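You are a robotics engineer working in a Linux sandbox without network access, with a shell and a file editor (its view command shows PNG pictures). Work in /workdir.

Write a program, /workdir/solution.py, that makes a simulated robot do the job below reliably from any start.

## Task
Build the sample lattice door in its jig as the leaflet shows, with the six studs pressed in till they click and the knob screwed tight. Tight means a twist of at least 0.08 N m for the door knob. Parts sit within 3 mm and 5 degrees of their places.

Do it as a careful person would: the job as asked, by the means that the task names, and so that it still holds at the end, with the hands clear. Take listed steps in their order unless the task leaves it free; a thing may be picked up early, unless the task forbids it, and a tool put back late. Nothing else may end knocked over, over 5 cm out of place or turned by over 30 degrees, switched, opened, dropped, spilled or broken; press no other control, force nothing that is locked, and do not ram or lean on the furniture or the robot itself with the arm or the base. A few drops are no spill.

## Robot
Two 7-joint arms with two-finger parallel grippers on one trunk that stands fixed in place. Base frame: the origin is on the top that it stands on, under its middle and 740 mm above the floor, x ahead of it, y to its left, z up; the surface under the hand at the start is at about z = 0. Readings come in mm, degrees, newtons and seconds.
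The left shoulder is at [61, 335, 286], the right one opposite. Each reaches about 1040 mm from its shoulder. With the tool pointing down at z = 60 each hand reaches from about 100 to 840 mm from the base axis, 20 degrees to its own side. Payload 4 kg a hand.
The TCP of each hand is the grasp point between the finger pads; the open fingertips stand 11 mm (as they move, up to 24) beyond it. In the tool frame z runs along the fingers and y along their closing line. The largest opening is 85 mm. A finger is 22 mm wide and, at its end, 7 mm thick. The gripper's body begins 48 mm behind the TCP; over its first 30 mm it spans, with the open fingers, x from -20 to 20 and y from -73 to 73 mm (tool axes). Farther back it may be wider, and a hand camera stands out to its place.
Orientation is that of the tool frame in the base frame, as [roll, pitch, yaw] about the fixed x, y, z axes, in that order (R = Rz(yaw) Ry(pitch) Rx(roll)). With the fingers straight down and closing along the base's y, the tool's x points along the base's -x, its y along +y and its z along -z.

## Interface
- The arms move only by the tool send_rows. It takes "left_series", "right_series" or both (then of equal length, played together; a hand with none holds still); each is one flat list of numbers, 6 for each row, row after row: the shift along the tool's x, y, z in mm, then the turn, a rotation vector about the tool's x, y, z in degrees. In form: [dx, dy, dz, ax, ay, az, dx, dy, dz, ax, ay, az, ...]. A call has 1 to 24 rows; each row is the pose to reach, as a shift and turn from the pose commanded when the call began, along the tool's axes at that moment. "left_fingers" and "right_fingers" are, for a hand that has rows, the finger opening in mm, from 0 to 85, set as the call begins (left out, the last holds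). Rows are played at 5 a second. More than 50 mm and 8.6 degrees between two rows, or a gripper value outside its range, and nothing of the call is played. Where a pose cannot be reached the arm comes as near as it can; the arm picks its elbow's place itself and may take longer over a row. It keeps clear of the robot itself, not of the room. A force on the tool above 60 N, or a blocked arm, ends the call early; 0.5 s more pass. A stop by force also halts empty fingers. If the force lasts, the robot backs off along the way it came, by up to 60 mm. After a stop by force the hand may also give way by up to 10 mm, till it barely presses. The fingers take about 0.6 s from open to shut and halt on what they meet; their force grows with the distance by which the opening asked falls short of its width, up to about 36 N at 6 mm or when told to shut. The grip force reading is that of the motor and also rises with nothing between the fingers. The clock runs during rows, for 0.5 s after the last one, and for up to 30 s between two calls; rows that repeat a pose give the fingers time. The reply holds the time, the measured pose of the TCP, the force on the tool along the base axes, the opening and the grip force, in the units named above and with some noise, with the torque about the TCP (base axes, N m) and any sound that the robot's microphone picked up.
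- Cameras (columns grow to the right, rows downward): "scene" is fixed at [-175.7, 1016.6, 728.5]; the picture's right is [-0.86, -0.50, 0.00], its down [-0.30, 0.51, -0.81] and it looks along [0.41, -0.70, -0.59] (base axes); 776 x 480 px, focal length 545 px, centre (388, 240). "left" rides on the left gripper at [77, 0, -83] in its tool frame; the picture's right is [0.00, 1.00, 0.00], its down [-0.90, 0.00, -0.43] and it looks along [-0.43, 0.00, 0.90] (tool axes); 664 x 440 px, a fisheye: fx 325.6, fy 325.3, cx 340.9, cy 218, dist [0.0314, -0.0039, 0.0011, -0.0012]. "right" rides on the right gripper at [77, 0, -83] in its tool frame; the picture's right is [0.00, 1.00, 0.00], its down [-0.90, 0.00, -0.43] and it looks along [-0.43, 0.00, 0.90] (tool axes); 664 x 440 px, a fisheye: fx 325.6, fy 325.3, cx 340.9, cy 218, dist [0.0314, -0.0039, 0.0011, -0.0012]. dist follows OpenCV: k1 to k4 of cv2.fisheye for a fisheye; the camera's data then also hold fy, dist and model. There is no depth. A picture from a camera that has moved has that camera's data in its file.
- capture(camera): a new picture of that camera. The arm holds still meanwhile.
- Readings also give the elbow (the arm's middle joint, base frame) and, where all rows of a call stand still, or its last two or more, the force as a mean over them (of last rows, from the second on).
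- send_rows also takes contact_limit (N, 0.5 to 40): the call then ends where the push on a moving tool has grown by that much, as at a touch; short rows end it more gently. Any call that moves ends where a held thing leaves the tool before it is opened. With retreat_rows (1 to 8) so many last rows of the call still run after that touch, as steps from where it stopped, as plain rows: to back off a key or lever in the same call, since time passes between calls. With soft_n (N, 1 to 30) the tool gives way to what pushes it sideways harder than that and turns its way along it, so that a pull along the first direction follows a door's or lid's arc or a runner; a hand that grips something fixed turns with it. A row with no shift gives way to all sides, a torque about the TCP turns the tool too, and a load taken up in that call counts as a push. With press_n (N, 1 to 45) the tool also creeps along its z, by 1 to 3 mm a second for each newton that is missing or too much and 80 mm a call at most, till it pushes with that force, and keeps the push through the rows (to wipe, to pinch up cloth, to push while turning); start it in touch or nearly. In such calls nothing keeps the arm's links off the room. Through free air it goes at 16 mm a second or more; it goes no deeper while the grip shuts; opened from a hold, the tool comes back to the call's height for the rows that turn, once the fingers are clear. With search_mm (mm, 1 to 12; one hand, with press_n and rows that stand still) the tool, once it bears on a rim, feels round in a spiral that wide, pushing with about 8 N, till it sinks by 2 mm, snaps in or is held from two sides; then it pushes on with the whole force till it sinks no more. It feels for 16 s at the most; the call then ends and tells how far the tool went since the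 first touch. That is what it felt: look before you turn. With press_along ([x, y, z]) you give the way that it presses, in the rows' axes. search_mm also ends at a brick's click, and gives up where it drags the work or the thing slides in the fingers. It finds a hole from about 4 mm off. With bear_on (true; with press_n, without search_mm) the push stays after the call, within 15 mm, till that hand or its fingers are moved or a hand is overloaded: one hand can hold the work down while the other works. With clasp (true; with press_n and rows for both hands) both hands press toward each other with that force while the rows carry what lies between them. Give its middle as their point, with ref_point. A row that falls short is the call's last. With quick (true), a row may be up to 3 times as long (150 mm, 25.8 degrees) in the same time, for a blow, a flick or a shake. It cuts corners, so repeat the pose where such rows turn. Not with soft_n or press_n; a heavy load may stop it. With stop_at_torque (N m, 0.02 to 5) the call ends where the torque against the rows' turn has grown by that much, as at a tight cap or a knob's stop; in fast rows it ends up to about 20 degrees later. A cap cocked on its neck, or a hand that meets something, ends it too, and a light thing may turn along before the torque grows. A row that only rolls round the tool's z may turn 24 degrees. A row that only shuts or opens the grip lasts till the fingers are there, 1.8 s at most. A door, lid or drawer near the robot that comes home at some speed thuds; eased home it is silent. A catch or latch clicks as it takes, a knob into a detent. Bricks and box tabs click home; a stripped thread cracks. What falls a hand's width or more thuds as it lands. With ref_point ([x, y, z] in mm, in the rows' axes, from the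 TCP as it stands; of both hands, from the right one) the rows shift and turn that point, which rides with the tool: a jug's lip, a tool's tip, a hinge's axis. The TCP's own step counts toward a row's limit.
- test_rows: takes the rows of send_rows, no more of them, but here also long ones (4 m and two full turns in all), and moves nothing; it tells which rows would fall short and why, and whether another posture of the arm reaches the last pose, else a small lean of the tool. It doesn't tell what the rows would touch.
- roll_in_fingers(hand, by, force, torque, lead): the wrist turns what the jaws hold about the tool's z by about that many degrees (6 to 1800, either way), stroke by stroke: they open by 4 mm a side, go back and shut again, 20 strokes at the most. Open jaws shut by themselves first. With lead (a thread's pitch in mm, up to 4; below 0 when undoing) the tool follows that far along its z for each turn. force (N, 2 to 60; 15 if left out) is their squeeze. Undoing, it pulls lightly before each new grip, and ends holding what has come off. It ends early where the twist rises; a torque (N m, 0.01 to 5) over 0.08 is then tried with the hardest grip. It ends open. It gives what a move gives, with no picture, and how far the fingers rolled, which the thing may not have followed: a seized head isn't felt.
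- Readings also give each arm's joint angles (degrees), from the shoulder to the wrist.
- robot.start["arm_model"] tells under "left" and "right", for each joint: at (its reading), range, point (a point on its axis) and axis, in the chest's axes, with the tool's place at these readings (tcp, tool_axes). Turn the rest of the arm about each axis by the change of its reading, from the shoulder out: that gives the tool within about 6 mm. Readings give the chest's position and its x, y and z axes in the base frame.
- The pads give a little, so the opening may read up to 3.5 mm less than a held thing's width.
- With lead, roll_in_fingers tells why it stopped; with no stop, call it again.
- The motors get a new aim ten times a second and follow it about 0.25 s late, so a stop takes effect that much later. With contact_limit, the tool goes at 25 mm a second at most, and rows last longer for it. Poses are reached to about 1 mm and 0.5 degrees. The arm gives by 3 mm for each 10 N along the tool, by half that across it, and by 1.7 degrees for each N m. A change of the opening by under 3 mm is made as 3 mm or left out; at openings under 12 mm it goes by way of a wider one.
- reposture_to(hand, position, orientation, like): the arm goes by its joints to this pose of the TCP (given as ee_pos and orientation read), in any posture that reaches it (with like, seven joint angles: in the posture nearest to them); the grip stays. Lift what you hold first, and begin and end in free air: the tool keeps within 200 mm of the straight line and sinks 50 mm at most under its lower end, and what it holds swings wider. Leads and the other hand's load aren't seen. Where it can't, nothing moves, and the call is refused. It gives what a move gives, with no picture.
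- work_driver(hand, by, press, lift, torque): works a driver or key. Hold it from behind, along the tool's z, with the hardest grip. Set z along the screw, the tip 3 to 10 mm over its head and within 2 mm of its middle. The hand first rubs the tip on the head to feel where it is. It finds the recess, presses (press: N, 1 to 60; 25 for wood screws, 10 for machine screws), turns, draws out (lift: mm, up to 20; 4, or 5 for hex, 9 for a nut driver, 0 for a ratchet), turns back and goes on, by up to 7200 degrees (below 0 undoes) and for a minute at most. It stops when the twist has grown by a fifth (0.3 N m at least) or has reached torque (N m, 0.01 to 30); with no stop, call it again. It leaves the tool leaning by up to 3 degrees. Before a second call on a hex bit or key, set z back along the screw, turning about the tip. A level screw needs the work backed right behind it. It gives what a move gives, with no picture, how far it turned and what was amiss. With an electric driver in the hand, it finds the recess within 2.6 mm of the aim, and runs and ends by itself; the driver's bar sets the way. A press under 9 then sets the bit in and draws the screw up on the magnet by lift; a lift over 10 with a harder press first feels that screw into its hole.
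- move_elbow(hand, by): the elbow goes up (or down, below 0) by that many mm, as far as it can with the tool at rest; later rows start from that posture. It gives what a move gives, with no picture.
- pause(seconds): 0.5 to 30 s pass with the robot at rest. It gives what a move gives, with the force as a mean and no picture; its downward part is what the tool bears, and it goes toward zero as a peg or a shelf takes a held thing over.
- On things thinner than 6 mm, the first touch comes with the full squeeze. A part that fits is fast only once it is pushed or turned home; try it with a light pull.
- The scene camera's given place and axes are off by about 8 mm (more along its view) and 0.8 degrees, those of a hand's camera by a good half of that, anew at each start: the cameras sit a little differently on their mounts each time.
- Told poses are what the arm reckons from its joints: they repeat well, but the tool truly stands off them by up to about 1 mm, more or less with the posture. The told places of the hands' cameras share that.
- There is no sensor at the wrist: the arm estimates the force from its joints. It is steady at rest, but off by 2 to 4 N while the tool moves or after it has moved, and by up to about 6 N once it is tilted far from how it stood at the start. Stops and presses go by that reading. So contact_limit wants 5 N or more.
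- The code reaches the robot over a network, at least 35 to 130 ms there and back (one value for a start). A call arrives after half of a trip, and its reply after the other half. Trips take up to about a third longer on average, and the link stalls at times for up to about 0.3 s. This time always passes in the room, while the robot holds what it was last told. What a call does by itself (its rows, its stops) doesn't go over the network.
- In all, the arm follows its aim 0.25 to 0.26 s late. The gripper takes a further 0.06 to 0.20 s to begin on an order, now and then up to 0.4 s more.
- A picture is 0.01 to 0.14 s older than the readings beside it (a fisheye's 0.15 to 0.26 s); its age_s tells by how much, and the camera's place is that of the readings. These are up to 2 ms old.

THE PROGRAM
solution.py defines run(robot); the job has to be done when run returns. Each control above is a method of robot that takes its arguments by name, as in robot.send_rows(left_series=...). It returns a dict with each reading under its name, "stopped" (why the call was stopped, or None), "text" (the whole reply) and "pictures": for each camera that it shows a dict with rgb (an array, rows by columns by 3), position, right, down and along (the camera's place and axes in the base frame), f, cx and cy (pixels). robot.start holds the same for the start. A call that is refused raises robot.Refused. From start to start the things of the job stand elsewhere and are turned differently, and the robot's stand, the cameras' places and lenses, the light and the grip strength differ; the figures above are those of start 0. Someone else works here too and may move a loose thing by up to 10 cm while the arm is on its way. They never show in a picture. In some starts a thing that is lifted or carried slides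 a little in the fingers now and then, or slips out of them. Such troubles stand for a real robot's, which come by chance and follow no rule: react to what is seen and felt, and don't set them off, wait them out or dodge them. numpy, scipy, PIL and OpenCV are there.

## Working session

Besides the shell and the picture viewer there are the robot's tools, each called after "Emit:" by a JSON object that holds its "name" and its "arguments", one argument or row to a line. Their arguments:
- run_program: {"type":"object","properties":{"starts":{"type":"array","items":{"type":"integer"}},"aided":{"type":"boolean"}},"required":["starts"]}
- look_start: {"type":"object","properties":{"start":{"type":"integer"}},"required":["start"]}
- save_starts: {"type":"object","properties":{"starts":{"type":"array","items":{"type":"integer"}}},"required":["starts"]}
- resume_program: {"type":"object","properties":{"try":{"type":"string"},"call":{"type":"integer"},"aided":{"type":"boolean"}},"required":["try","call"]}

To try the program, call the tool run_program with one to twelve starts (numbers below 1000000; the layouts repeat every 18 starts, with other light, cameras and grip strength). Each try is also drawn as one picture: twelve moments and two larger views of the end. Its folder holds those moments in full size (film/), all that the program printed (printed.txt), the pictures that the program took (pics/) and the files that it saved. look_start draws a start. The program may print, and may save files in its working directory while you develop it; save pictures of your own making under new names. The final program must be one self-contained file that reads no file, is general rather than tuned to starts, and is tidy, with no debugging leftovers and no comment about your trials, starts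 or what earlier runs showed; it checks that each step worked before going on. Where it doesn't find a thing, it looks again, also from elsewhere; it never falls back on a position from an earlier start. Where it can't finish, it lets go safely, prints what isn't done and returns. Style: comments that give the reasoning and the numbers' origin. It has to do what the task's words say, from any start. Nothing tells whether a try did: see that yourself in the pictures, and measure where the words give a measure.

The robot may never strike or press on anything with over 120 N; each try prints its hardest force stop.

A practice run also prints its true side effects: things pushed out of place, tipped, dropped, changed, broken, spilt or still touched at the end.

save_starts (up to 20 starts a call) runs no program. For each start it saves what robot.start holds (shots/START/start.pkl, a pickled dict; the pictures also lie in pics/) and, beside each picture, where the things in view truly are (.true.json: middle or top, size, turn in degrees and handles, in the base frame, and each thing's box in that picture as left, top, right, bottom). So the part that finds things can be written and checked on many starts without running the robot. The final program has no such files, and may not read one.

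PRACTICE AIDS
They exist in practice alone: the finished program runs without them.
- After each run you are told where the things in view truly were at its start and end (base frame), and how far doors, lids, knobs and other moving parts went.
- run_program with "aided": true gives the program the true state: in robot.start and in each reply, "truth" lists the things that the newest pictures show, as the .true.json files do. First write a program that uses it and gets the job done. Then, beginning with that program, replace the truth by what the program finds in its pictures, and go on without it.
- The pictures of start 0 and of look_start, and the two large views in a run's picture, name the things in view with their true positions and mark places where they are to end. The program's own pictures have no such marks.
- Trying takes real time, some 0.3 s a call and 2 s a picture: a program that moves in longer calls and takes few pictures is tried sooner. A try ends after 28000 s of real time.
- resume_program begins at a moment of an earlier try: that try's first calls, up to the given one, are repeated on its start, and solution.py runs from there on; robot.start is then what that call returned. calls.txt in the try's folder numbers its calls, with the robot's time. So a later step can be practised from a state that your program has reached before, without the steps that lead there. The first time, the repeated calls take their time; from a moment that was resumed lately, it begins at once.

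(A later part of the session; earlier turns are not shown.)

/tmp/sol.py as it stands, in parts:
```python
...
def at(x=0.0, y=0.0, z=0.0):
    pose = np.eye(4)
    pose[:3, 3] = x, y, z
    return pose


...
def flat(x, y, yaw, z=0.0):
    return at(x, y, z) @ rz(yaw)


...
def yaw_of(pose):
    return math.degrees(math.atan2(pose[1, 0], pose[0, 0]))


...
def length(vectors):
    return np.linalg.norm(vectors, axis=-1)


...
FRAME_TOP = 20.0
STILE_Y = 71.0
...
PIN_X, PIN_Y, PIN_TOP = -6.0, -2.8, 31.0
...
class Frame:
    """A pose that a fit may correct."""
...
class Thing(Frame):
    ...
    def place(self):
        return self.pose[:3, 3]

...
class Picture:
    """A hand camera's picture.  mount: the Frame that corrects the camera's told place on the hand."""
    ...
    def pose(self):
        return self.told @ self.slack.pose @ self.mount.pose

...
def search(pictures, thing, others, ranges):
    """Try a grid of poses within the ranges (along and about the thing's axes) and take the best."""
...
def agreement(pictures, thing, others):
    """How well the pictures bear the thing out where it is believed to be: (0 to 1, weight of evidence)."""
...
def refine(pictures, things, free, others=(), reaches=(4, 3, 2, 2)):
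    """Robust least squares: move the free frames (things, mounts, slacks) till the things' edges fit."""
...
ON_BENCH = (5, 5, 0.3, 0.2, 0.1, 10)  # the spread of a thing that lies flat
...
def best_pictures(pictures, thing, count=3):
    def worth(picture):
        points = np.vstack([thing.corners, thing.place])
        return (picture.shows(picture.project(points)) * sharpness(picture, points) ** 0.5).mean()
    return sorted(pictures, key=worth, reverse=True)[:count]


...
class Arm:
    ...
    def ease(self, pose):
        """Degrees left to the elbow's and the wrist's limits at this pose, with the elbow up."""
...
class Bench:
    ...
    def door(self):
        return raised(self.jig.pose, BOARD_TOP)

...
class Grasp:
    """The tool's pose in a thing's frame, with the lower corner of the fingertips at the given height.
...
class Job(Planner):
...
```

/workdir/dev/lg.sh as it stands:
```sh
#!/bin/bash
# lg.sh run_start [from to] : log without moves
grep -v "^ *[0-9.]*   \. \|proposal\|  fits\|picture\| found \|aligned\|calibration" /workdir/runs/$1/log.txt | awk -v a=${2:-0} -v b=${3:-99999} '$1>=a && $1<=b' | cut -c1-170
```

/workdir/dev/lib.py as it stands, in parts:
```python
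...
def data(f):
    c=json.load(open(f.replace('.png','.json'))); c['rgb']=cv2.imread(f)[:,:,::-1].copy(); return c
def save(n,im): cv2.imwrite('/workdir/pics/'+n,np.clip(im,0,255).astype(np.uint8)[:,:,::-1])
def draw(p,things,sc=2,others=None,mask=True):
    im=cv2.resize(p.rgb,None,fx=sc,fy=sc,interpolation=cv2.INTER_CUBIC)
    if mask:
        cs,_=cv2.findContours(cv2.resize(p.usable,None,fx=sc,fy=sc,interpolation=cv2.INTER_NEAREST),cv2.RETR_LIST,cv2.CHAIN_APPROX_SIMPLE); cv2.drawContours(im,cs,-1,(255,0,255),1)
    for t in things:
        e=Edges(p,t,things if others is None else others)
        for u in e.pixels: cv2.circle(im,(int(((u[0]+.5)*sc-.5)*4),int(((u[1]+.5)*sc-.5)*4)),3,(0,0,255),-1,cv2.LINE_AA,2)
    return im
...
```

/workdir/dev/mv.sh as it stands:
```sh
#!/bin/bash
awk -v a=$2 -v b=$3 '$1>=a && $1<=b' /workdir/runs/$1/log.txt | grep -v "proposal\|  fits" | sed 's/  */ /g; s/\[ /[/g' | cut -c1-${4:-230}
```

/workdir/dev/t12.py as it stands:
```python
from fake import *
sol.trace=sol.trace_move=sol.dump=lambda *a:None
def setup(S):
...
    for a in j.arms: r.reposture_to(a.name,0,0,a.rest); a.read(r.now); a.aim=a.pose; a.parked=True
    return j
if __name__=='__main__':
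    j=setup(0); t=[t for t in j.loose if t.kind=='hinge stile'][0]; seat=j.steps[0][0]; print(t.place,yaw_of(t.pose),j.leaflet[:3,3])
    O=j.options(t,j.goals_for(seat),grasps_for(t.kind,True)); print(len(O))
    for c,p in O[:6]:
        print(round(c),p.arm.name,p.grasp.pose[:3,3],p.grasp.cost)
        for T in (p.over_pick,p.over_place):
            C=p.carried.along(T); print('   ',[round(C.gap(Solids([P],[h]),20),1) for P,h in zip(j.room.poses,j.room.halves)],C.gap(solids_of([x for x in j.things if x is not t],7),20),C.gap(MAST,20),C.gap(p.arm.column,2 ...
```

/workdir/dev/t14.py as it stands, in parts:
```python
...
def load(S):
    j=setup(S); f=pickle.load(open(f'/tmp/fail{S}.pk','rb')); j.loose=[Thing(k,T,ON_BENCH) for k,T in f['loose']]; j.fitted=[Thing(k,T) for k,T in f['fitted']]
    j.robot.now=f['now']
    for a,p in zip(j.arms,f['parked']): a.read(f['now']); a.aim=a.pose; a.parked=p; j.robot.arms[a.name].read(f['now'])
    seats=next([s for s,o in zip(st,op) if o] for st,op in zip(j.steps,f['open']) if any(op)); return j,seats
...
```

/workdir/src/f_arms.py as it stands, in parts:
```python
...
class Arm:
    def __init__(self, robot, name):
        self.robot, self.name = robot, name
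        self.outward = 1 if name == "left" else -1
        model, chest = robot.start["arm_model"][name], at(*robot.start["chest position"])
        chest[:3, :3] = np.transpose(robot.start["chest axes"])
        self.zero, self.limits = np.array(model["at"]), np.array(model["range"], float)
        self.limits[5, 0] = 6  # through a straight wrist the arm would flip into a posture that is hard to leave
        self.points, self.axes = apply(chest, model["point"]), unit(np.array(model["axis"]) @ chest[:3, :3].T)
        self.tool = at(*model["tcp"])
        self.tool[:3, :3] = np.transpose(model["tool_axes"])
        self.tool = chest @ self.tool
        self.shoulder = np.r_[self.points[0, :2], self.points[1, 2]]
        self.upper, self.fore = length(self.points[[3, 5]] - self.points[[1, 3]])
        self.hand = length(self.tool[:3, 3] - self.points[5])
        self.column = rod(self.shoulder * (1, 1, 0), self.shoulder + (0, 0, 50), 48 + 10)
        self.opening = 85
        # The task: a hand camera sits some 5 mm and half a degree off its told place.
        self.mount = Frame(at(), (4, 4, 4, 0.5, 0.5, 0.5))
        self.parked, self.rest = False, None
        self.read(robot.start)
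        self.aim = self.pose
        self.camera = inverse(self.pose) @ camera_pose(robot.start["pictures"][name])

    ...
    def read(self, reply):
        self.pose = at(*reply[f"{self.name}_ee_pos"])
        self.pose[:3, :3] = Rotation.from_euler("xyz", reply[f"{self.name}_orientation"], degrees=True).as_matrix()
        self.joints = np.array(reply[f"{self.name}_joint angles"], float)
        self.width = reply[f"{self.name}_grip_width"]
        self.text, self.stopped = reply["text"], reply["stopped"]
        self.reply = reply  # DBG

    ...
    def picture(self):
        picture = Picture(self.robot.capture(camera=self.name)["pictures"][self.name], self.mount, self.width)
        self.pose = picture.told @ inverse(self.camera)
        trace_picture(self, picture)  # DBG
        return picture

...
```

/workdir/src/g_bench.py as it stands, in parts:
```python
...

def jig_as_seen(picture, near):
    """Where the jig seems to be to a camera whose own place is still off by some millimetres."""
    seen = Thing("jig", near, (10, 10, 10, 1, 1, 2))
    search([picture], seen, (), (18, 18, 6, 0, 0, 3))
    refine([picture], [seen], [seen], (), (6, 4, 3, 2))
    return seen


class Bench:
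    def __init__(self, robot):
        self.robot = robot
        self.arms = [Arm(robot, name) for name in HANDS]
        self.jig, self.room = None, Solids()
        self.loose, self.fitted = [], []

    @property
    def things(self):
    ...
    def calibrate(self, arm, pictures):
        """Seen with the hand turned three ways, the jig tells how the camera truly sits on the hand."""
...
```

```bash
cd /workdir && grep -n "knob" runs/014_start2/log.txt | head; tail -32 runs/014_start2/log.txt | sed 's/  */ /g; s/\[ /[/g' | cut -c1-330
```

```text
142:  95.3    proposal knob 0.69 [ 342.9 -271.7] 0.39
143:  95.3    fits [('knob', 72, 0.76)]
144:  95.3 found knob [ 343.3 -269.5    0.1] -89.8 0.76
665: 680.2    fits [('knob', 22, 0.78)]
666: 680.2 inspected knob [-1.1  0.4  0.  -0.  -0.   0.1] 0.78
756: 758.9    fits [('knob', 13, 0.77)]
757: 758.9 inspected knob [-0.3  0.7  0.  -0.  -0.   0. ] 0.77
859: 857.0 PLAN knob left seat [ 344.4 -268.1    0.1] [ 0.   4.3 41.1] 5.0
862: 861.9    fits [('knob', 31, 0.74)]
863: 861.9 inspected knob [ 0.4 -0.6  0.   0.  -0.   0. ] 0.74
 861.9 inspected knob [0.4 -0.6 0. 0. -0. 0. ] 0.74
 864.8 . l [349.4 -267.1 95.9] d [1.3 1.3 -0.2] 0.1 F [-0.8 0. -0.6] w 50.0 {'left_fi': 50.0} [51 69 -36 36 24 85 109] 
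 866.0 . l [349.6 -267.6 63. ] d [1.5 0.8 -0.3] 0.1 F [-0.7 -1.1 -1.9] w 35.9 {'left_fi': 36.0} [51 70 -36 38 24 81 109] 
 867.0 . l [349.5 -267.7 63.4] d [1.4 0.7 0.1] 0.1 F [-0.7 -1.2 -1.9] w 35.9 [51 70 -36 38 24 81 109] 
 867.9 . l [348.3 -268. 63.3] d [0.2 0.4 0. ] 0.1 F [-0.9 -1.2 -1.7] w 35.9 [51 70 -36 38 24 81 109] 
 869.7 . l [348. -268.1 40.8] d [-0.1 0.3 -0.5] 0.2 F [-0.7 -1.4 -1.6] w 35.9 {'contact': 7} [51 72 -35 39 25 79 109] 
 870.9 . l [347.9 -268.3 41.1] d [-0.2 0.1 -0.2] 0.2 F [-0.5 -1.7 -1.2] w 23.9 {'left_fi': 0.0} [51 72 -35 39 25 79 109] 
 872.4 . l [347.7 -268.4 95.8] d [-0.4 0. -0.3] 0.2 F [-0.5 -1.5 -2.1] w 23.9 [51 69 -36 36 24 85 109] 
 877.2 . l [254.5 226.4 94.8] d [-1.2 0.1 -1.3] 0.2 F [-1.2 -0.4 -1.5] w 23.9 [-13 26 -46 135 22 37 129] 
 877.2 picture 107 left
 877.2 aligned [-0.06, 0.28, 0.31, 0.11, -0.11, 0.07]
 877.2 in hand [-0.58, 0.11, -0.54, -0.03, -0.18, -0.0] 0.44
 879.2 . l [255.7 225.7 89.6] d [-1. -0.3 -0.7] 0.4 F [-1.2 0.1 -1.6] w 23.9 [-12 27 -45 135 24 36 128] 
 879.2 picture 108 left
 879.2 aligned [-0.41, 0.29, 0.6, 0.14, -0.12, 0.1]
 879.2 in hand [-0.49, 0.19, -0.7, -0.05, -0.29, -0.0] 0.47
 881.0 . l [255.2 227. 89.5] d [-0.8 0.4 -0.5] 0.4 F [-0.9 0. -1.7] w 23.9 [-12 27 -45 135 24 36 129] 
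 882.8 . l [255.7 226.6 78.7] d [-0.3 0. 3.7] 0.3 F [1.4 2.1 -0.8] w 23.9 {'contact': 5} [-10 29 -43 136 26 34 126] ["stopped in row 6 (left hand): the force on the tool changed by as much as was asked; the commanded pose now lies on the row's line, as far along as the tool got"]
 882.8 knob lowered 4.41
 884.0 . l [255.8 226.6 78.6] d [0.1 0. -0.1] 0.1 F [1.4 3.1 5.7] w 23.9 {'press_n': 5.0} [-10 29 -43 136 26 34 126] 
 919.2 . l [258.5 225.9 88.1] d [2.7 -0.7 9.5] 80.0 F [-1.2 -0.2 -1.3] w 0.0 [-17 32 -54 134 33 40 38] ['fingers rolled: 280.0', 'strokes: 3', 'stopped: the grip shut on nothing']
 919.2 picture 109 left
 920.4 . l [258.5 225.8 88. ] d [0. -0.1 -0.1] 0.0 F [-1.6 0.1 -1.5] w 35.9 {'left_fi': 36.0} [-17 32 -54 134 33 40 38] 
 921.8 . l [258.5 225.8 103.8] d [0. -0.1 -0.3] 0.0 F [-1.5 -0.8 -1.9] w 35.9 [-20 30 -58 133 30 43 41] 
 924.5 . l [255.6 225.7 95.4] d [-0.1 -0.6 -0.7] 0.2 F [-1.4 -0.9 -0.9] w 50.0 {'left_fi': 50.0} [-29 46 -78 134 49 54 97] 
 924.5 picture 110 left
 924.5 aligned [-1.12, 0.73, 0.25, 0.07, -0.1, 0.05]
 924.5 misfit knob [0.13, 2.05, 2.26, -0.26, -0.2, -0.0] 3.21 0.59
 927.4 . l [377.4 241.9 133.8] d [0.1 -0.1 0.2] 0.1 F [0.3 -0.8 -1.8] w 84.8 {'left_fi': 85.0} [-36 49 -74 112 40 66 102] 
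 927.4 picture 111 left
 931.8 . l [202.8 719.4 243. ] d [-0.3 -0.1 -0.7] 0.3 F [-1.4 -1.8 -1. ] w 84.8 [-108 28 -55 96 24 69 78] 
 935.0 . l [203.6 718.8 243.4] d [0.5 -0.7 -0.3] 0.3 F [-2. 0.2 -1.1] w 84.8 {'posture': [-70.0, 18.0, 0.0, 97.0, 0.0, 65.0, 102.0]} [-70 18 0 97 0 65 101] 
```

```bash
cd /workdir/dev && cat lib.py fake.py t11.py t14.py plot.py; ls ../states
```

```text
import sys,glob,json,pickle,time
import numpy as np, cv2
np.set_printoptions(precision=2,suppress=True,linewidth=190)
_src=''.join(open(f).read() for f in sorted(glob.glob('/workdir/src/[a-z]_*.py')))
_src+=open('/workdir/dev/dbg.py').read()
if open('/tmp/sol.py').read()!=_src: open('/tmp/sol.py','w').write(_src)
sys.path.insert(0,'/tmp')
from sol import *
import sol
def data(f):
    c=json.load(open(f.replace('.png','.json'))); c['rgb']=cv2.imread(f)[:,:,::-1].copy(); return c
def save(n,im): cv2.imwrite('/workdir/pics/'+n,np.clip(im,0,255).astype(np.uint8)[:,:,::-1])
def draw(p,things,sc=2,others=None,mask=True):
    im=cv2.resize(p.rgb,None,fx=sc,fy=sc,interpolation=cv2.INTER_CUBIC)
    if mask:
        cs,_=cv2.findContours(cv2.resize(p.usable,None,fx=sc,fy=sc,interpolation=cv2.INTER_NEAREST),cv2.RETR_LIST,cv2.CHAIN_APPROX_SIMPLE); cv2.drawContours(im,cs,-1,(255,0,255),1)
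    for t in things:
        e=Edges(p,t,things if others is None else others)
        for u in e.pixels: cv2.circle(im,(int(((u[0]+.5)*sc-.5)*4),int(((u[1]+.5)*sc-.5)*4)),3,(0,0,255),-1,cv2.LINE_AA,2)
    return im
def crop(p,t,half=45,sc=3,others=()):
    u=p.project(t.pose[:3,3]); im=cv2.copyMakeBorder(draw(p,[t],sc,others),*[half*sc]*4,cv2.BORDER_CONSTANT)
    x,y=np.clip(u,0,np.array(p.rgb.shape[1::-1])-1).astype(int)*sc; return im[y:y+2*half*sc,x:x+2*half*sc]
def tile(ims,n):
    ims=list(ims); ims+=[np.zeros_like(ims[0])]*(-len(ims)%n); return np.vstack([np.hstack(ims[i:i+n]) for i in range(0,len(ims),n)])
# kinematic stand-in for the robot (no pictures, no contacts)
from lib import *
class Fake:
    def __init__(s,start):
        s.start=pickle.load(open(f'/workdir/shots/{start}/start.pkl','rb')); s.now=dict(s.start); s.arms={h:Arm(s,h) for h in HANDS}; s.rows=0; s.calls=0; s.worst=99
    def put(s,h,T,q):
        s.now[h+'_ee_pos']=list(T[:3,3]); s.now[h+'_orientation']=list(Rotation.from_matrix(T[:3,:3]).as_euler('xyz',degrees=True)); s.now[h+'_joint angles']=list(q); s.arms[h].read(s.now)
    def send_rows(s,**k):
        h='left' if 'left_series' in k else 'right'; a=s.arms[h]; V=np.reshape(k[h+'_series'],(-1,6)); P=[stepped(a.pose,v) for v in V]
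        for x,y in zip([a.pose]+P,P):
            d=step_between(x,y); assert length(d[:3])<50 and (length(d[3:])<8.6 or length(d[3:5])<.1),d
        lim=a.limits; a.limits=lim*0+(-999,999); Q=a.follow(a.joints,P); a.limits=lim; assert Q,'lost'
        s.worst=min(s.worst,min(np.minimum(q-lim[:,0],lim[:,1]-q).min() for q in Q))
        if h+'_fingers' in k: s.now[h+'_grip_width']=k[h+'_fingers']
        s.put(h,P[-1],Q[-1]); s.rows+=len(P); s.calls+=1; s.now['clock']+=len(P)*.2+.6; return dict(s.now)
    def reposture_to(s,hand,position,orientation,like):
        s.put(hand,s.arms[hand].chain(np.array(like))[0],np.array(like,float)); s.now['clock']+=3; s.calls+=1; s.reps=getattr(s,'reps',0)+1; return dict(s.now)
# dry run of the planner on surveyed layouts
from fake import *
L=[]
sol.trace=lambda *a:L.append(' '.join(str(x) for x in a)); sol.trace_move=sol.dump=lambda *a:None
def go(S):
    st=pickle.load(open(f'../states/{S}.pk','rb')); r=Fake(S); j=Job(r); t=time.time(); out=[]
    j.jig=Thing('jig',st['jig']); j.furnish(st['leaflet']); j.loose=[Thing(k,T,ON_BENCH) for k,T in st['loose']]
    for a in j.arms: r.reposture_to(a.name,0,0,a.rest); a.read(r.now); a.aim=a.pose; a.parked=True
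    Arm.picture=lambda s:None; j.first_survey=lambda:None; j.inspect=lambda *a:True; j.misfit=lambda *a:(0,1,None); j.seek=lambda *a:None
    j.measure_held=lambda p:p.arm.pose@p.in_hand
    sf=Arm.set_fingers
    def pick(p,old=j.pick):
        v=p.grasp.pose; out.append('%s%s:%s%d/%d'%(p.thing.kind[:2],'*' if p.goal[2,3]<5 else '',p.arm.name[0],v[0,3]+v[0,2]*24,round(math.degrees(math.acos(-v[2,2])))))
        r.next=p.grasp.width; old(p)
    def send(old=r.send_rows,**k):
        for h in HANDS:
            if k.get(h+'_fingers')==0: k[h+'_fingers']=getattr(r,'next',0)
        o=old(**k); o['text']='heard: snap'; return o
    r.send_rows=send; j.pick=pick; j.screw_on=lambda p,s:j.let_go(p)
    def up(*a,old=j.upright_over):
        arm,T=old(*a); out.append('P%s%d'%(arm.name[0],round(math.degrees(math.acos(min(1,-T[2,2])))))); return arm,T
    j.upright_over=up
    def rec():
        raise Mishap(L[-1])
    j.recover=rec
    try: j.build()
    except Mishap as e:
        out.append('FAIL '+str(e)); pickle.dump({'loose':[(t.kind,t.pose) for t in j.loose],'fitted':[(t.kind,t.pose) for t in j.fitted],'now':r.now,'open':[[x.thing is None for x in st_] for st_ in j.steps],'parked':[a.parked for a in j.arms]},open(f'/tmp/fail{S}.pk','wb'))
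    print(S,round(r.now['clock']),'s',round(time.time()-t),'cpu',getattr(r,'reps',0),'rep',' '.join(out),flush=True)
for S in map(int,sys.argv[1:]): go(S)
from t12 import *
def load(S):
    j=setup(S); f=pickle.load(open(f'/tmp/fail{S}.pk','rb')); j.loose=[Thing(k,T,ON_BENCH) for k,T in f['loose']]; j.fitted=[Thing(k,T) for k,T in f['fitted']]
    j.robot.now=f['now']
    for a,p in zip(j.arms,f['parked']): a.read(f['now']); a.aim=a.pose; a.parked=p; j.robot.arms[a.name].read(f['now'])
    seats=next([s for s,o in zip(st,op) if o] for st,op in zip(j.steps,f['open']) if any(op)); return j,seats
def stage(j,p):
    arm=p.arm
    there=next(j.approaches(arm,p.over_pick,50),None); there=there and there[1:]
    down = there and arm.follow(there[1], rows_between(p.over_pick, p.pick))
    over = down and arm.route(there[1], p.over_pick, p.over_place, p.carried, j.obstacles(arm, p.thing))
    down2 = over and arm.follow(over[1], rows_between(p.over_place, p.place))
    return bool(there)+bool(down)+bool(over)+bool(down2)
if __name__=='__main__':
  for S in map(int,sys.argv[1:]):
    j,seats=load(S); print('==',S,j.jig.place,[a.joints.round() for a in j.arms])
    for t in j.loose:
        if t.kind==seats[0].kind:
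            O=j.options(t,j.goals_for(seats[0]),grasps_for(t.kind,True)); T=j.options(t,[t.pose],grasps_for(t.kind,False))
            print(t.kind,t.place,round(yaw_of(t.pose)),'direct',len(O),['%d%s%d'%(c,p.arm.name[0],stage(j,p)) for c,p in O[:8]],'takers',len(T),['%d%s%d'%(c,p.arm.name[0],stage(j,p)) for c,p in T[:8]])
from t14 import *
def plot(j,c,half,sc,extra=()):
    im=np.full((int(2*half*sc),)*2+(3,),255,np.uint8)
    def put(S,col,fill=False):
        for P,h in zip(S.poses,S.halves):
            q=apply(P,grid_of(*zip(-h,h))); u=np.c_[c[1]-q[:,1],c[0]-q[:,0]]*sc+half*sc
            cv2.polylines(im,[cv2.convexHull(np.clip(u,-1e4,1e4).astype(np.int32))],True,col,1)
    put(j.room,(255,150,150)); put(MAST+j.arms[0].column+j.arms[1].column,(150,150,150)); put(solids_of([j.jig]+j.fitted),(0,0,255)); put(solids_of(j.loose),(0,120,0))
    for S in extra: put(S,(255,0,255))
    return im
if __name__=='__main__':
    save('p.png',np.hstack([plot(load(S)[0],c,140,1.8) for S,c in ((0,(164,120)),(1,(489,149)),(5,(193,819)))]))
0.pk
1.pk
10.pk
11.pk
12.pk
13.pk
14.pk
15.pk
16.pk
17.pk
2.pk
3.pk
4.pk
5.pk
6.pk
7.pk
8.pk
9.pk
```

```bash
cd /workdir/dev && cat t12.py | head -8; cat > t18.py <<'E'
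from t12 import *
for S in range(18):
    j=setup(S); out=[]
    if S==0: print(j.arms[0].limits.tolist(), j.arms[0].upper, j.arms[0].fore, j.arms[0].hand)
    knob=j.door@at(PIN_X,PIN_Y-STILE_Y,FRAME_TOP+2)
    for a in j.arms:
        e=[max(a.ease(knob@Grasp(24,15,turn=t,pitch=p).pose) for t in range(0,360,15)) for p in (0,5,10,20)]
        out.append('%s r=%d %s'%(a.name[0],length((knob[:3,3]-a.shoulder)[:2]),np.round(e)))
    print(S,knob[:3,3].round(),*out)
E
python3 t18.py
```

```text
from fake import *
sol.trace=sol.trace_move=sol.dump=lambda *a:None
def setup(S):
    st=pickle.load(open(f'../states/{S}.pk','rb')); r=Fake(S); j=Job(r)
    j.jig=Thing('jig',st['jig']); j.furnish(st['leaflet']); j.loose=[Thing(k,T,ON_BENCH) for k,T in st['loose']]; j.leaflet=st['leaflet']
    for a in j.arms: r.reposture_to(a.name,0,0,a.rest); a.read(r.now); a.aim=a.pose; a.parked=True
    return j
if __name__=='__main__':
[[-175.0, 175.0], [-126.0, 126.0], [-175.0, 175.0], [2.0, 145.0], [-175.0, 175.0], [6.0, 117.0], [-175.0, 175.0]] 420.8144246577106 314.4428246915487 309.50008077543373
0 [251. 127.  34.] l r=278 [ 7. 15. 19. 29.] r r=494 [30. 38. 47. 49.]
1 [251. 327.  34.] l r=191 [-5. -1.  4. 13.] r r=684 [28. 40. 44. 43.]
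2 [251. 226.  34.] l r=217 [-1.  4.  9. 18.] r r=588 [42. 51. 51. 50.]
3 [251. -74.  34.] l r=446 [24. 33. 41. 51.] r r=318 [11. 19. 26. 37.]
4 [252.  25.  34.] l r=359 [15. 23. 31. 45.] r r=403 [20. 28. 36. 50.]
5 [151. 627.  34.] l r=310 [10. 18. 25. 35.] r r=960 [-12. -12. -12. -12.]
6 [201. 276.  34.] l r=150 [-12.  -7.  -3.   6.] r r=622 [47. 49. 50. 50.]
7 [251. 126.  34.] l r=279 [ 7. 15. 20. 29.] r r=494 [30. 38. 47. 49.]
8 [250. -74.  34.] l r=447 [24. 33. 41. 51.] r r=318 [11. 19. 26. 37.]
9 [201. 176.  34.] l r=209 [-2.  3.  7. 16.] r r=524 [33. 42. 51. 48.]
10 [250. 526.  34.] l r=272 [ 6. 13. 18. 28.] r r=876 [-12. -12. -12. -12.]
11 [250. 227.  34.] l r=216 [-1.  4.  9. 18.] r r=588 [42. 51. 51. 50.]
12 [251. 226.  34.] l r=217 [-1.  4.  9. 18.] r r=587 [42. 51. 51. 50.]
13 [251. 226.  34.] l r=217 [-1.  4.  9. 18.] r r=587 [42. 51. 51. 50.]
14 [251. -74.  34.] l r=446 [24. 33. 41. 51.] r r=319 [11. 19. 26. 37.]
15 [251. 426.  34.] l r=213 [-2.  3.  8. 17.] r r=779 [-12. -12.   4.  35.]
16 [252.  26.  34.] l r=359 [15. 23. 31. 45.] r r=404 [20. 28. 36. 51.]
17 [ 251. -125.   34.] l r=493 [30. 38. 46. 49.] r r=280 [ 7. 15. 20. 30.]
```

```bash
cd /workdir && dev/lg.sh 014_start3 | cut -c1-150 | head -50; grep " found " runs/014_start3/log.txt | cut -c1-100
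```

```text
  54.2 mounts [-2.2 -1.2 -6.9  0.2 -0.2  0. ] [0. 0. 0. 0. 0. 0.] [324.9 -79.9  -0. ]
  97.8 mounts [-2.1 -1.2 -7.   0.2 -0.2  0.2] [-0.8 -2.4  4.7 -0.4  0.8  0.7] [324.5 -80.9   0. ]
 123.6 mounts [-1.5 -1.1 -6.9  0.3 -0.2  0. ] [-2.2 -0.9  6.3 -0.1  0.9  0.5] [324.2 -80.6  -0.2]
 312.8 gone short bar [ 487.9 -578.5   -0.1]
 332.5 PLAN hinge stile right seat [487.3 172.4  -0.1] [-0.  -0.  32.4] 0.0
 357.9 gone hinge stile [487.3 172.4  -0.1]
 357.9 MISHAP the hinge stile is not where it was
 362.3 MISHAP no arm can take a hinge stile to its place
 362.3 MISHAP no arm can take a hinge stile to its place
 362.3 MISHAP no arm can take a hinge stile to its place
 362.3 MISHAP no arm can take a hinge stile to its place
 362.3 Traceback (most recent call last):
 123.6 found hinge stile [488.  171.4   0.7] 88.7 0.69
 123.6 found rack [427.3 252.2   1. ] -90.4 0.59
 123.6 found kick rail [305.2 280.4   0.3] -0.3 0.72
 123.6 found head rail [288.4 166.4  -0.1] -2.7 0.69
 123.6 found lock rail [303.1 221.   -0. ] 2.7 0.69
 123.6 found panel [ 196.5 -559.1    0.1] 13.5 0.58
 123.6 found panel [ 232.8 -447.     0.2] -7.7 0.51
 123.6 found muntin [424.9 405.6   0.1] 14.0 0.68
 123.6 found short bar [ 489.8 -577.9   -0.1] -8.0 0.42
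 123.6 found stud [161.  319.7   0. ] -109.7 0.66
 123.6 found stud [167.8 103.9   0.2] 22.5 0.68
 123.6 found stud [233.1 360.9   0.1] 29.4 0.64
 123.6 found stud [368.1 340.6   0.2] -65.5 0.6
 163.8 found short bar [ 441.5 -370.4   -0.2] -82.4 0.49
 163.8 found short bar [ 510.8 -467.4   -0.1] -4.5 0.43
 163.8 found stud [545.7 147.   -0.1] -159.4 0.48
 312.8 found short bar [ 426.5 -569.9   -0.3] -7.9 0.43
 357.9 found hinge stile [467.3 232.8  -0.2] 89.3 0.43
 357.9 found long bar [262.7 185.2  -0.1] -2.7 0.5
```

```bash
cd /workdir && dev/mv.sh 014_start3 0 170 150 | grep -v " \. " | head -60 | tr '\n' ';' | cut -c1-1500; echo; grep "proposal\|  fits" runs/014_start3/log.txt | awk '$1<124' | sed 's/  */ /g' | cut -c1-140 | head -70; python3 - <<'E'
import cv2,glob,numpy as np
fs=sorted(glob.glob('/workdir/runs/014_start3/pics/*.png'))
fs=[f for f in fs if 'scene' not in f][2:18]
print([f[-13:] for f in fs])
ims=[cv2.resize(cv2.imread(f),(440,292),interpolation=cv2.INTER_AREA) for f in fs]
cv2.imwrite('/workdir/pics/p.png',np.vstack([np.hstack(ims[i:i+4]) for i in range(0,16,4)]))
E
```

```text
 6.6 picture 1 left; 13.1 picture 2 right; 24.6 picture 3 left; 24.6 calibration view 0.79; 28.8 picture 4 left; 28.8 calibration view 0.75; 54.2 picture 5 left; 54.2 calibration view 0.76; 54.2 mounts [-2.2 -1.2 -6.9 0.2 -0.2 0. ] [0. 0. 0. 0. 0. 0.] [324.9 -79.9 -0. ]; 57.5 picture 6 left; 66.8 picture 7 left; 69.5 picture 8 left; 80.3 picture 9 left; 88.9 picture 10 right; 88.9 calibration view 0.5; 93.4 picture 11 right; 93.4 calibration view 0.51; 97.8 picture 12 right; 97.8 calibration view 0.44; 97.8 mounts [-2.1 -1.2 -7. 0.2 -0.2 0.2] [-0.8 -2.4 4.7 -0.4 0.8 0.7] [324.5 -80.9 0. ]; 101.2 picture 13 right; 103.7 picture 14 right; 114.3 picture 15 right; 123.6 picture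 16 right; 123.6 found hinge stile [488. 171.4 0.7] 88.7 0.69; 123.6 found rack [427.3 252.2 1. ] -90.4 0.59; 123.6 found kick rail [305.2 280.4 0.3] -0.3 0.72; 123.6 found head rail [288.4 166.4 -0.1] -2.7 0.69; 123.6 found lock rail [303.1 221. -0. ] 2.7 0.69; 123.6 found panel [196.5 -559.1 0.1] 13.5 0.58; 123.6 found panel [232.8 -447. 0.2] -7.7 0.51; 123.6 found muntin [424.9 405.6 0.1] 14.0 0.68; 123.6 found short bar [489.8 -577.9 -0.1] -8.0 0.42; 123.6 found stud [161. 319.7 0. ] -109.7 0.66; 123.6 found stud [167.8 103.9 0.2] 22.5 0.68; 123.6 found stud [233.1 360.9 0.1] 29.4 0.64; 123.6 found stud [368.1 340.6 0.2] -65.5 0.6; 123.6 mounts [-1.5 -1.1 -6.9 0.3 -0.2 0. ] [-2.2 -0.9 6.3 -0.1 0.9 0.5] [324.2 -80.6 -0.2]; 163.8 picture 17 right; 163.8 found short bar [441.5 -370.4 -0.2] -82.4 0.49; 163.

 13.1 proposal jig 0.92 [315. -80.] -0.02
 123.6 proposal hinge stile 0.82 [ 491.4 -261.9] 0.22
 123.6 proposal hinge stile 0.75 [490. 172.1] 0.21
 123.6 proposal hinge stile 0.52 [430.1 249.3] 0.1
 123.6 proposal hinge stile 0.5 [372.6 280.8] 0.14
 123.6 fits [('hing', 1, 0.39), ('hing', -16, 0.36), ('lock', 1, 0.4), ('lock', -14, 0.36)]
 123.6 fits [('hing', 35, 0.52), ('hing', 89, 0.69), ('lock', 32, 0.52), ('lock', 76, 0.63)]
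 123.6 fits [('hing', -27, 0.3), ('hing', -25, 0.3), ('lock', -28, 0.3), ('lock', -33, 0.29)]
 123.6 fits [('hing', -49, 0.24), ('hing', -28, 0.3), ('lock', -55, 0.23), ('lock', -33, 0.29)]
 123.6 proposal rack 0.85 [426.4 252.5] 0.14
 123.6 proposal rack 0.76 [332.6 277.1] 0.18
 123.6 proposal rack 0.63 [ 493.1 -317.9] 0.2
 123.6 fits [('rack', 15, 0.59)]
 123.6 fits [('rack', 49, 0.58)]
 123.6 fits [('rack', 0, 0.37)]
 123.6 proposal kick rail 0.76 [305.2 280.9] 0.21
 123.6 proposal kick rail 0.71 [288.8 170.6] 0.19
 123.6 proposal kick rail 0.68 [302.3 226.6] 0.2
 123.6 proposal kick rail 0.61 [ 490.9 -343.9] 0.21
 123.6 proposal kick rail 0.58 [ 491.9 -181.9] 0.23
 123.6 fits [('kick', 95, 0.72), ('kick', 80, 0.66), ('lock', 68, 0.59), ('lock', 84, 0.65), ('head', 80, 0.66), ('head', 78, 0.65)]
 123.6 fits [('kick', 62, 0.64), ('kick', 61, 0.63), ('lock', 53, 0.57), ('lock', 72, 0.63), ('head', 78, 0.69), ('head', 61, 0.63)]
 123.6 fits [('kick', 65, 0.61), ('kick', 87, 0.71), ('lock', 102, 0.69), ('lock', 51, 0.54), ('head', 67, 0.63), ('head', 94, 0.7)]
 123.6 fits [('kick', -23, 0.3), ('kick', -15, 0.31), ('lock', -28, 0.27), ('lock', -25, 0.3), ('head', -14, 0.32), ('head', -25, 0.28)]
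 123.6 fits [('kick', -39, 0.23), ('kick', -36, 0.22), ('lock', -46, 0.22), ('lock', -46, 0.23), ('head', -40, 0.21), ('head', -42, 0.22)]
 123.6 proposal panel 0.93 [ 195.3 -559.5] 0.0
 123.6 proposal panel 0.78 [ 234.6 -444.5] 0.02
 123.6 proposal panel 0.6 [ -74.8 -695.8] -0.07
 123.6 proposal panel 0.47 [ -95.2 -184.3] -0.09
 123.6 fits [('pane', 28, 0.58)]
 123.6 fits [('pane', 41, 0.51)]
 123.6 fits [('pane', -5, 0.2)]
 123.6 fits [('pane', -13, 0.14)]
 123.6 proposal muntin 0.88 [424.1 407.2] 0.14
 123.6 proposal muntin 0.5 [ 498.9 -381.1] 0.21
 123.6 proposal muntin 0.5 [ 496.8 -141.2] 0.22
 123.6 fits [('munt', 11, 0.68)]
 123.6 fits [('munt', -4, 0.32)]
 123.6 fits [('munt', -5, 0.3)]
 123.6 proposal long bar 0.79 [ 463.6 -573.3] -0.0
 123.6 proposal long bar 0.64 [ 482.1 -463.8] 0.01
 123.6 proposal long bar 0.49 [ -61.3 -696.1] -0.07
 123.6 proposal long bar 0.47 [ 444.2 -391.6] -0.01
 123.6 fits [('long', 1, 0.42)]
 123.6 fits [('long', -9, 0.34)]
 123.6 fits [('long', -12, 0.09)]
 123.6 fits [('long', -24, 0.22)]
 123.6 proposal short bar 0.74 [ 493.7 -577.9] 0.01
 123.6 proposal short bar 0.72 [ 513.9 -466. ] 0.01
 123.6 proposal short bar 0.62 [ 442.6 -366. ] -0.01
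 123.6 proposal short bar 0.6 [ 424.4 -568.6] -0.02
 123.6 proposal short bar 0.54 [ -63.1 -699.7] -0.09
 123.6 fits [('shor', 0, 0.42)]
 123.6 fits [('shor', 0, 0.42)]
 123.6 fits [('shor', 2, 0.4)]
 123.6 fits [('shor', 1, 0.43)]
 123.6 fits [('shor', -9, 0.04)]
 123.6 proposal stud 0.85 [160.9 320.7] 0.46
 123.6 proposal stud 0.84 [232.6 359.3] 0.42
 123.6 proposal stud 0.8 [166.7 103.2] 0.48
 123.6 proposal stud 0.78 [367. 341.5] 0.39
 123.6 proposal stud 0.69 [ 490.5 -421.9] 0.2
 123.6 proposal stud 0.62 [ 488.3 -103.9] 0.22
 123.6 proposal stud 0.59 [ 306.1 -557.4] 0.46
 123.6 proposal stud 0.54 [548. 147.1] 0.27
 123.6 fits [('stud', 9, 0.35), ('stud', 66, 0.66)]
 123.6 fits [('stud', 57, 0.64), ('stud', 10, 0.36)]
 123.6 fits [('stud', 70, 0.68), ('stud', 10, 0.36)]
 123.6 fits [('stud', 51, 0.6), ('stud', 4, 0.32)]
 123.6 fits [('stud', -30, 0.11), ('stud', -33, 0.11)]
['/004_left.png', '008_right.png', '/014_left.png', '/016_left.png', '/025_left.png', '/028_left.png', '/032_left.png', '/035_left.png', '/040_left.png', '044_right.png', '046_right.png', '049_right.png', '051_right.png', '054_right.png', '058_right.png', '065_right.png']
```

View /workdir/pics/p.png

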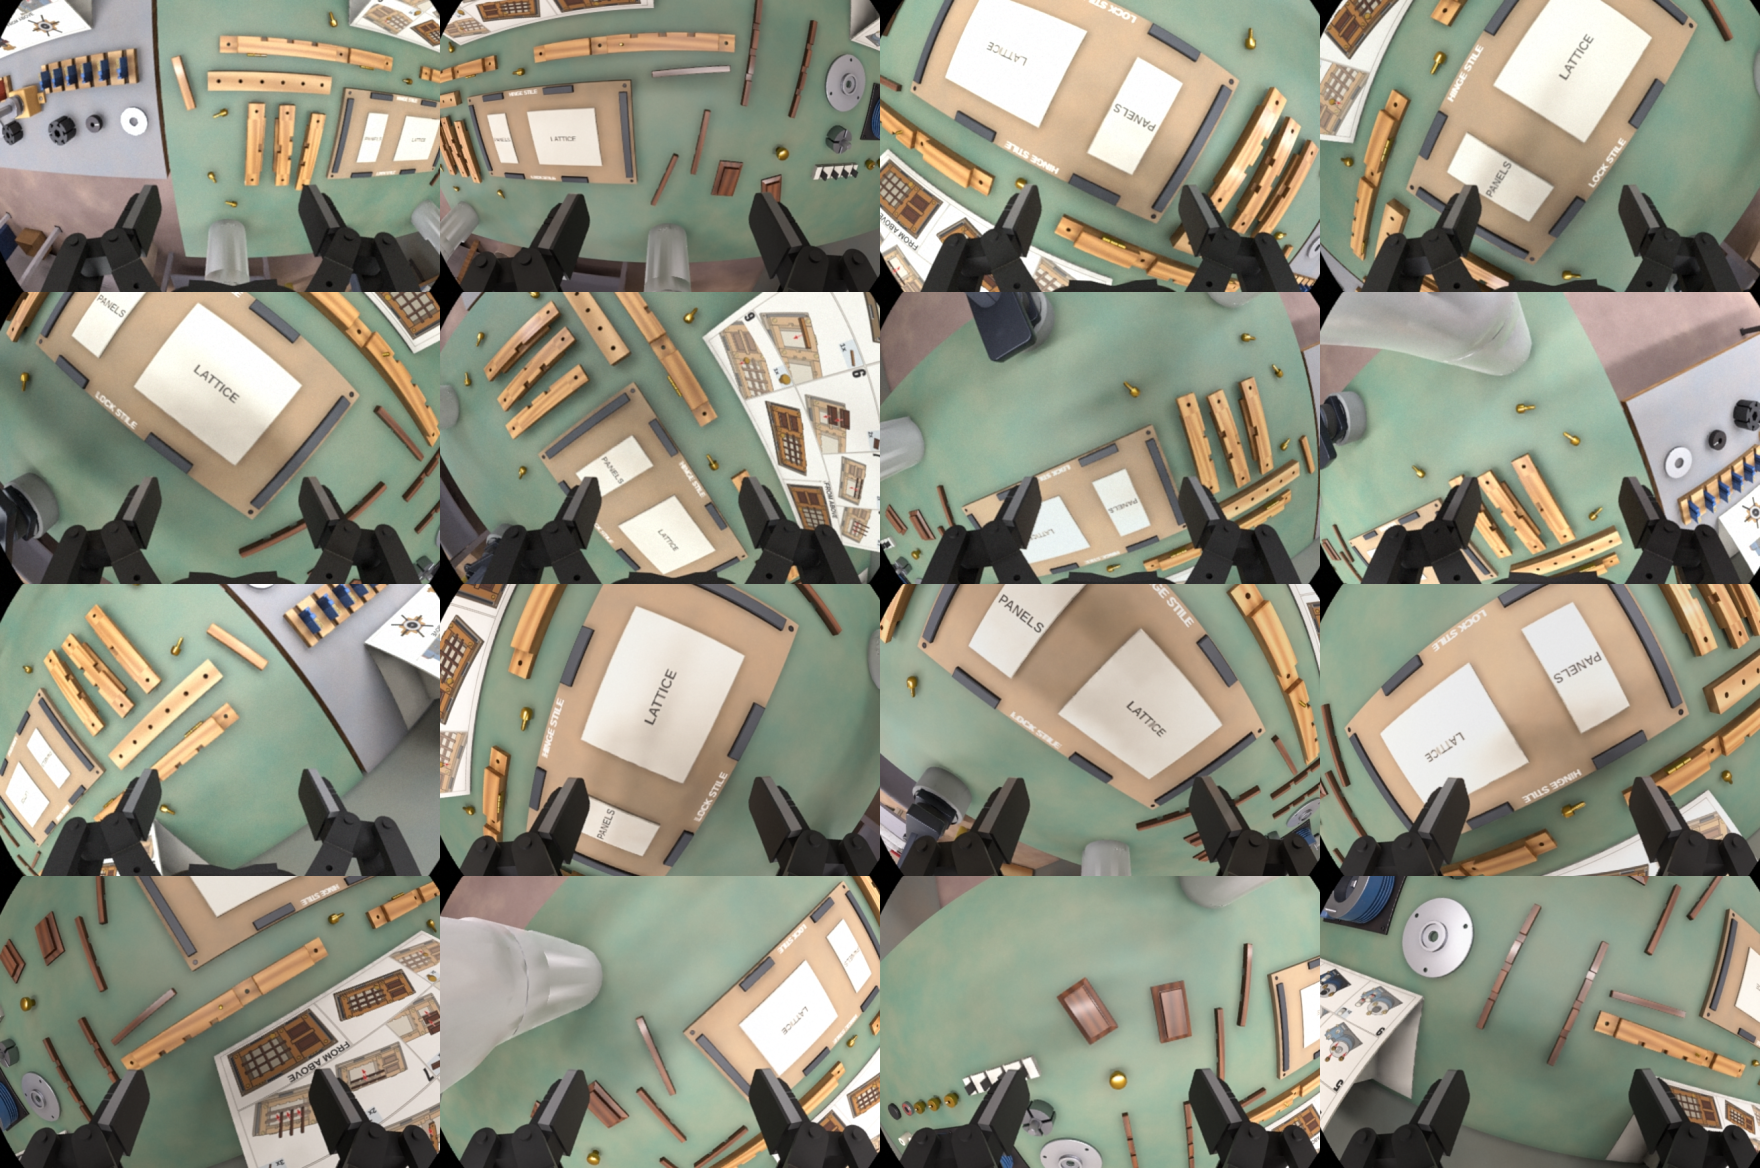

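```bash
cd /workdir && grep mounts runs/01[23]_start3/log.txt | cut -c1-170; grep "calibration view" runs/01[234]_start*/log.txt | awk '{k=$1; a[k]=a[k]" "$NF} END{for(k in a) print k,a[k]}' | sort | sed 's/runs.//; s/.log.txt://' ; cat dev/t10.py; cat runs/014_start3/pics/044_right.json
```

```text
  31.0 mounts [-2.2 -1.7 -6.7  0.2 -0.1  0.1] [0. 0. 0. 0. 0. 0.] [324.8 -80.2  -0. ]
  69.4 mounts [-2.2 -1.7 -6.8  0.2 -0.1 -0. ] [-0.4 -2.  14.2  0.6 -0.3  0.2] [324.7 -80.1   0.1]
  88.0 mounts [-1.6 -1.3 -6.7  0.2 -0.2 -0. ] [-0.9 -2.  14.3  0.6 -0.3  0.2] [324.3 -80.2  -0.2]
012_start0  0.78 0.79 0.81 0.75 0.79 0.77
012_start1  0.76 0.78 0.77 0.77 0.78 0.8
012_start10  0.75 0.73 0.74 0.77 0.78
012_start13  0.8 0.79 0.79 0.77 0.79 0.77
012_start15  0.78 0.8 0.78 0.74 0.77 0.76
012_start16  0.75 0.78 0.77 0.78 0.8 0.79
012_start17  0.8 0.79 0.81 0.71 0.77 0.78
012_start5  0.73 0.73 0.75 0.76
012_start8  0.8 0.77 0.77 0.73 0.77 0.77
013_start11  0.73 0.75 0.75 0.71 0.76 0.76
013_start12  0.73 0.75 0.77 0.73 0.78 0.75
013_start14  0.78 0.79 0.8 0.77 0.77 0.77
013_start2  0.74 0.75 0.75 0.73 0.78 0.76
013_start3  0.78 0.77 0.81 0.64 0.52 0.46
013_start4  0.76 0.78 0.78 0.74 0.8 0.78
013_start5  0.75 0.74 0.75 0.77
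013_start6  0.38 0.5 0.3 0.52 0.48 0.49
013_start7  0.79 0.8 0.81 0.77 0.79 0.77
013_start9  0.74 0.73 0.75 0.78 0.79 0.78
014_start10  0.74 0.74 0.73 0.74 0.67 0.77
014_start16  0.76 0.77 0.76 0.79 0.8 0.79
014_start2  0.73 0.73 0.74 0.76 0.75 0.76
014_start3  0.79 0.75 0.76 0.5 0.51 0.44
014_start7  0.79 0.8 0.8 0.78 0.79 0.78
from lib import *
N={'raised panel':'panel','long lattice bar':'long bar','short lattice bar':'short bar','door stud':'stud'}
for d in sorted(glob.glob('../runs/013_*')):
    S=d.split('start')[1]; st=pickle.load(open(d+'/state.pk','rb')); seen={}
    for f in glob.glob(f'../shots/{S}/pics/*.true.json'):
        for t in json.load(open(f))['things']: seen[tuple(t['centre'])]=N.get(t['name'],t['name'])
    E=[];bad=[]
    for c,n in seen.items():
        k,T=min(st['loose'],key=lambda e:length(e[1][:2,3]-c[:2])); b=SHAPES[k].boxes; m=apply(T,(b.min((0,2))+b.max((0,2)))/2)
        e=length(m[:2]-c[:2]); E.append(e)
        if k!=n.replace('door ','') or e>2.5: bad.append((n,k,round(e,1)))
    L=inverse(st['jig'])@st['leaflet']; q=[float(l.split()[-1]) for l in open(d+'/log.txt') if ' found ' in l]
    print(S,st['jig'][:3,3],round(yaw_of(st['jig']),2),'leaf',L[:2,3].round(),round(yaw_of(L),1),'err',round(np.median(E),1),'minq',min(q),bad)
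{"position": [323.4, -150.8, 230.7], "right": [-0.9099, -0.4148, -0.001], "down": [-0.4051, 0.8883, 0.2163], "along": [-0.0888, 0.1972, -0.9764], "f": 325.6, "cx": 340.9, "cy": 218.0, "fy": 325.3, "dist": [0.0314, -0.0039, 0.0011, -0.0012], "model": "fisheye", "age_s": 0.192}
```

```bash
cd /workdir && python3 - <<'E'
import re
p='src/g_bench.py'; s=open(p).read()
old=s[s.index('def jig_as_seen'):s.index('class Bench:')]
new='''def jig_as_seen(picture, near):
    """Where the jig seems to be to a camera whose own place is still off, most of all along its view."""
    fits = []
    for nearer in (0, 8, -8, 16, -16, 24, -24):
        seen = Thing("jig", at(*picture.pose[:3, 2] * -nearer) @ near, (10, 10, 10, 1, 1, 2))
        search([picture], seen, (), (18, 18, 3, 0, 0, 3))
        refine([picture], [seen], [seen], (), (6, 4, 3, 2, 2))
        fits.append((agreement([picture], seen, ())[0], seen))
        if fits[-1][0] > 0.68:
            break
    return max(fits, key=lambda fit: fit[0])[1]


'''
s=s.replace(old,new); open(p,'w').write(s)
p='src/f_arms.py'; s=open(p).read()
s=s.replace('''        # The task: a hand camera sits some 5 mm and half a degree off its told place.
        self.mount = Frame(at(), (4, 4, 4, 0.5, 0.5, 0.5))''','''        # The task: a hand camera sits some 5 mm (more along its view) and half a degree off its told place.
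        self.mount = Frame(at(), (4, 4, 9, 0.5, 0.5, 0.5))''')
open(p,'w').write(s)
E
cat > dev/t19.py <<'E'
# replay calibration from a run's pictures
from lib import *
class R:
    def __init__(s,S): s.start=pickle.load(open(f'../shots/{S}/start.pkl','rb'))
for run in sys.argv[1:]:
    S=run.split('start')[1]; d=f'../runs/{run}'; j=Job(R(S)); P=pickle.load(open(d+'/pics.pk','rb'))
    fs=[f for f in sorted(glob.glob(d+'/pics/*.png')) if 'scene' not in f and not f.split('/')[-1].startswith('000')]
    log=open(d+'/log.txt').read().split('\n'); idx=[int(log[i-1].split()[2])-1 for i,l in enumerate(log) if 'calibration view' in l]
    A={a.name:a for a in j.arms}; pic=lambda i:Picture(data(fs[i]),A[P[i][0]].mount,P[i][1]); out=[]
    sol.trace=lambda *a:out.append(' '.join(str(np.round(x,2)) if not isinstance(x,str) else x for x in a)) if a[0] in('mounts','calibration view') else None
    st=pickle.load(open(d+'/state.pk','rb')); t=time.time()
    first=best_pictures([pic(0),pic(1)],Thing('jig',st['jig']),1)[0]; seen=jig_as_seen(first,st['jig']@flat(6,-5,1)); print(run,'first',seen.place,round(agreement([first],seen,())[0],2))
    j.jig=Thing('jig',flat(*seen.place[:2],yaw_of(seen.pose)),ON_BENCH); close=[]
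    for a in j.arms:
        q=[pic(i) for i in idx if P[i][0]==a.name]; j.look=lambda *a,**k:q.pop(0) if q else None; j.calibrate(a,close)
    print('  ',' | '.join(o.replace('calibration view','') for o in out), [round(float(agreement([p],j.jig,())[0]),2) for p in close], round(time.time()-t,1))
E
cd dev && python3 t19.py 014_start3 013_start3 013_start6 014_start10 012_start15; grep mounts ../runs/013_start6/log.txt
```

```text
014_start3 first [323.4 -81.2  14.6] 0.78
    0.79 |  0.75 |  0.76 | mounts [-2.1 -1.2 -7.   0.2 -0.1  0. ] [0. 0. 0. 0. 0. 0.] [324.9 -79.9  -0. ] |  0.79 |  0.73 |  0.77 | mounts [-2.  -1.3 -7.1  0.2 -0.1 -0.1] [-1.1 -1.5 14.3  0.7 -0.2  0.2] [324.7 -80.    0. ] [0.79, 0.75, 0.76, 0.79, 0.78, 0.77] 5.2
013_start3 first [323.1 -80.7  13.8] 0.78
    0.78 |  0.77 |  0.81 | mounts [-2.2 -1.7 -6.8  0.2 -0.1  0.1] [0. 0. 0. 0. 0. 0.] [324.9 -80.2   0. ] |  0.79 |  0.78 |  0.77 | mounts [-2.2 -1.8 -6.8  0.2 -0.1 -0. ] [-0.5 -2.  14.3  0.6 -0.3  0.2] [324.8 -80.1   0. ] [0.78, 0.77, 0.81, 0.79, 0.78, 0.77] 4.8
013_start6 first [269.1 273.4 -14.5] 0.63
    0.52 |  0.55 |  0.45 | mounts [  1.8  -0.8 -13.2  -0.3   0.    0.3] [0. 0. 0. 0. 0. 0.] [274.8 270.5  -0. ] |  0.52 |  0.48 |  0.55 | mounts [  1.4  -1.  -13.1  -0.3   0.1   0.3] [ 5.4  3.2  5.3 -0.3 -0.4 -0.3] [274.6 271.    0. ] [0.53, 0.55, 0.46, 0.52, 0.48, 0.55] 20.1
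014_start10 first [320.1 525.6   2.4] 0.74
    0.74 |  0.74 |  0.73 | mounts [ 5.7 -0.2  2.   0.7 -0.3 -0.2] [0. 0. 0. 0. 0. 0.] [323.7 520.    0. ] |  0.74 |  0.67 |  0.69 | mounts [ 5.9  0.1  1.8  0.8 -0.2 -0.6] [  4.3   1.5 -12.3   0.2   0.1   0. ] [323.8 520.5   0.2] [0.74, 0.74, 0.73, 0.74, 0.67, 0.77] 6.1
012_start15 first [328.1 421.8   3.2] 0.77
    0.78 |  0.8 |  0.78 | mounts [ 2.9  0.1  5.2 -0.1 -0.2 -0. ] [0. 0. 0. 0. 0. 0.] [324.6 420.   -0. ] |  0.74 |  0.77 |  0.76 | mounts [ 3.3  0.2  5.1 -0.1 -0.3 -0.2] [ 1.9 -5.3 -2.6  0.1 -0.2  0.1] [324.8 420.3   0.1] [0.78, 0.8, 0.78, 0.74, 0.76, 0.76] 3.7
  31.5 mounts [ 0.1 -1.7 -9.6 -1.   0.4 -1.3] [0. 0. 0. 0. 0. 0.] [274.9 275.8   0. ]
  91.0 mounts [  0.4   0.5 -12.6  -0.1   0.2   0. ] [ 3.7  3.8  5.  -0.2  0.2 -0.5] [274.6 271.9  -0. ]
  98.4 mounts [  1.3   0.1 -12.9  -0.1   0.1   0.2] [ 5.1  3.2  5.5 -0.4 -0.2 -0.3] [274.4 270.5  -0.1]
```

```bash
cd /workdir/dev && cat >> t19.py <<'E'
    if len(sys.argv)==2: save('p.png',np.hstack([draw(close[k],[j.jig],1) for k in (1,4)]))
E
python3 t19.py 013_start6 >/dev/null
```

```text
(no output)
```

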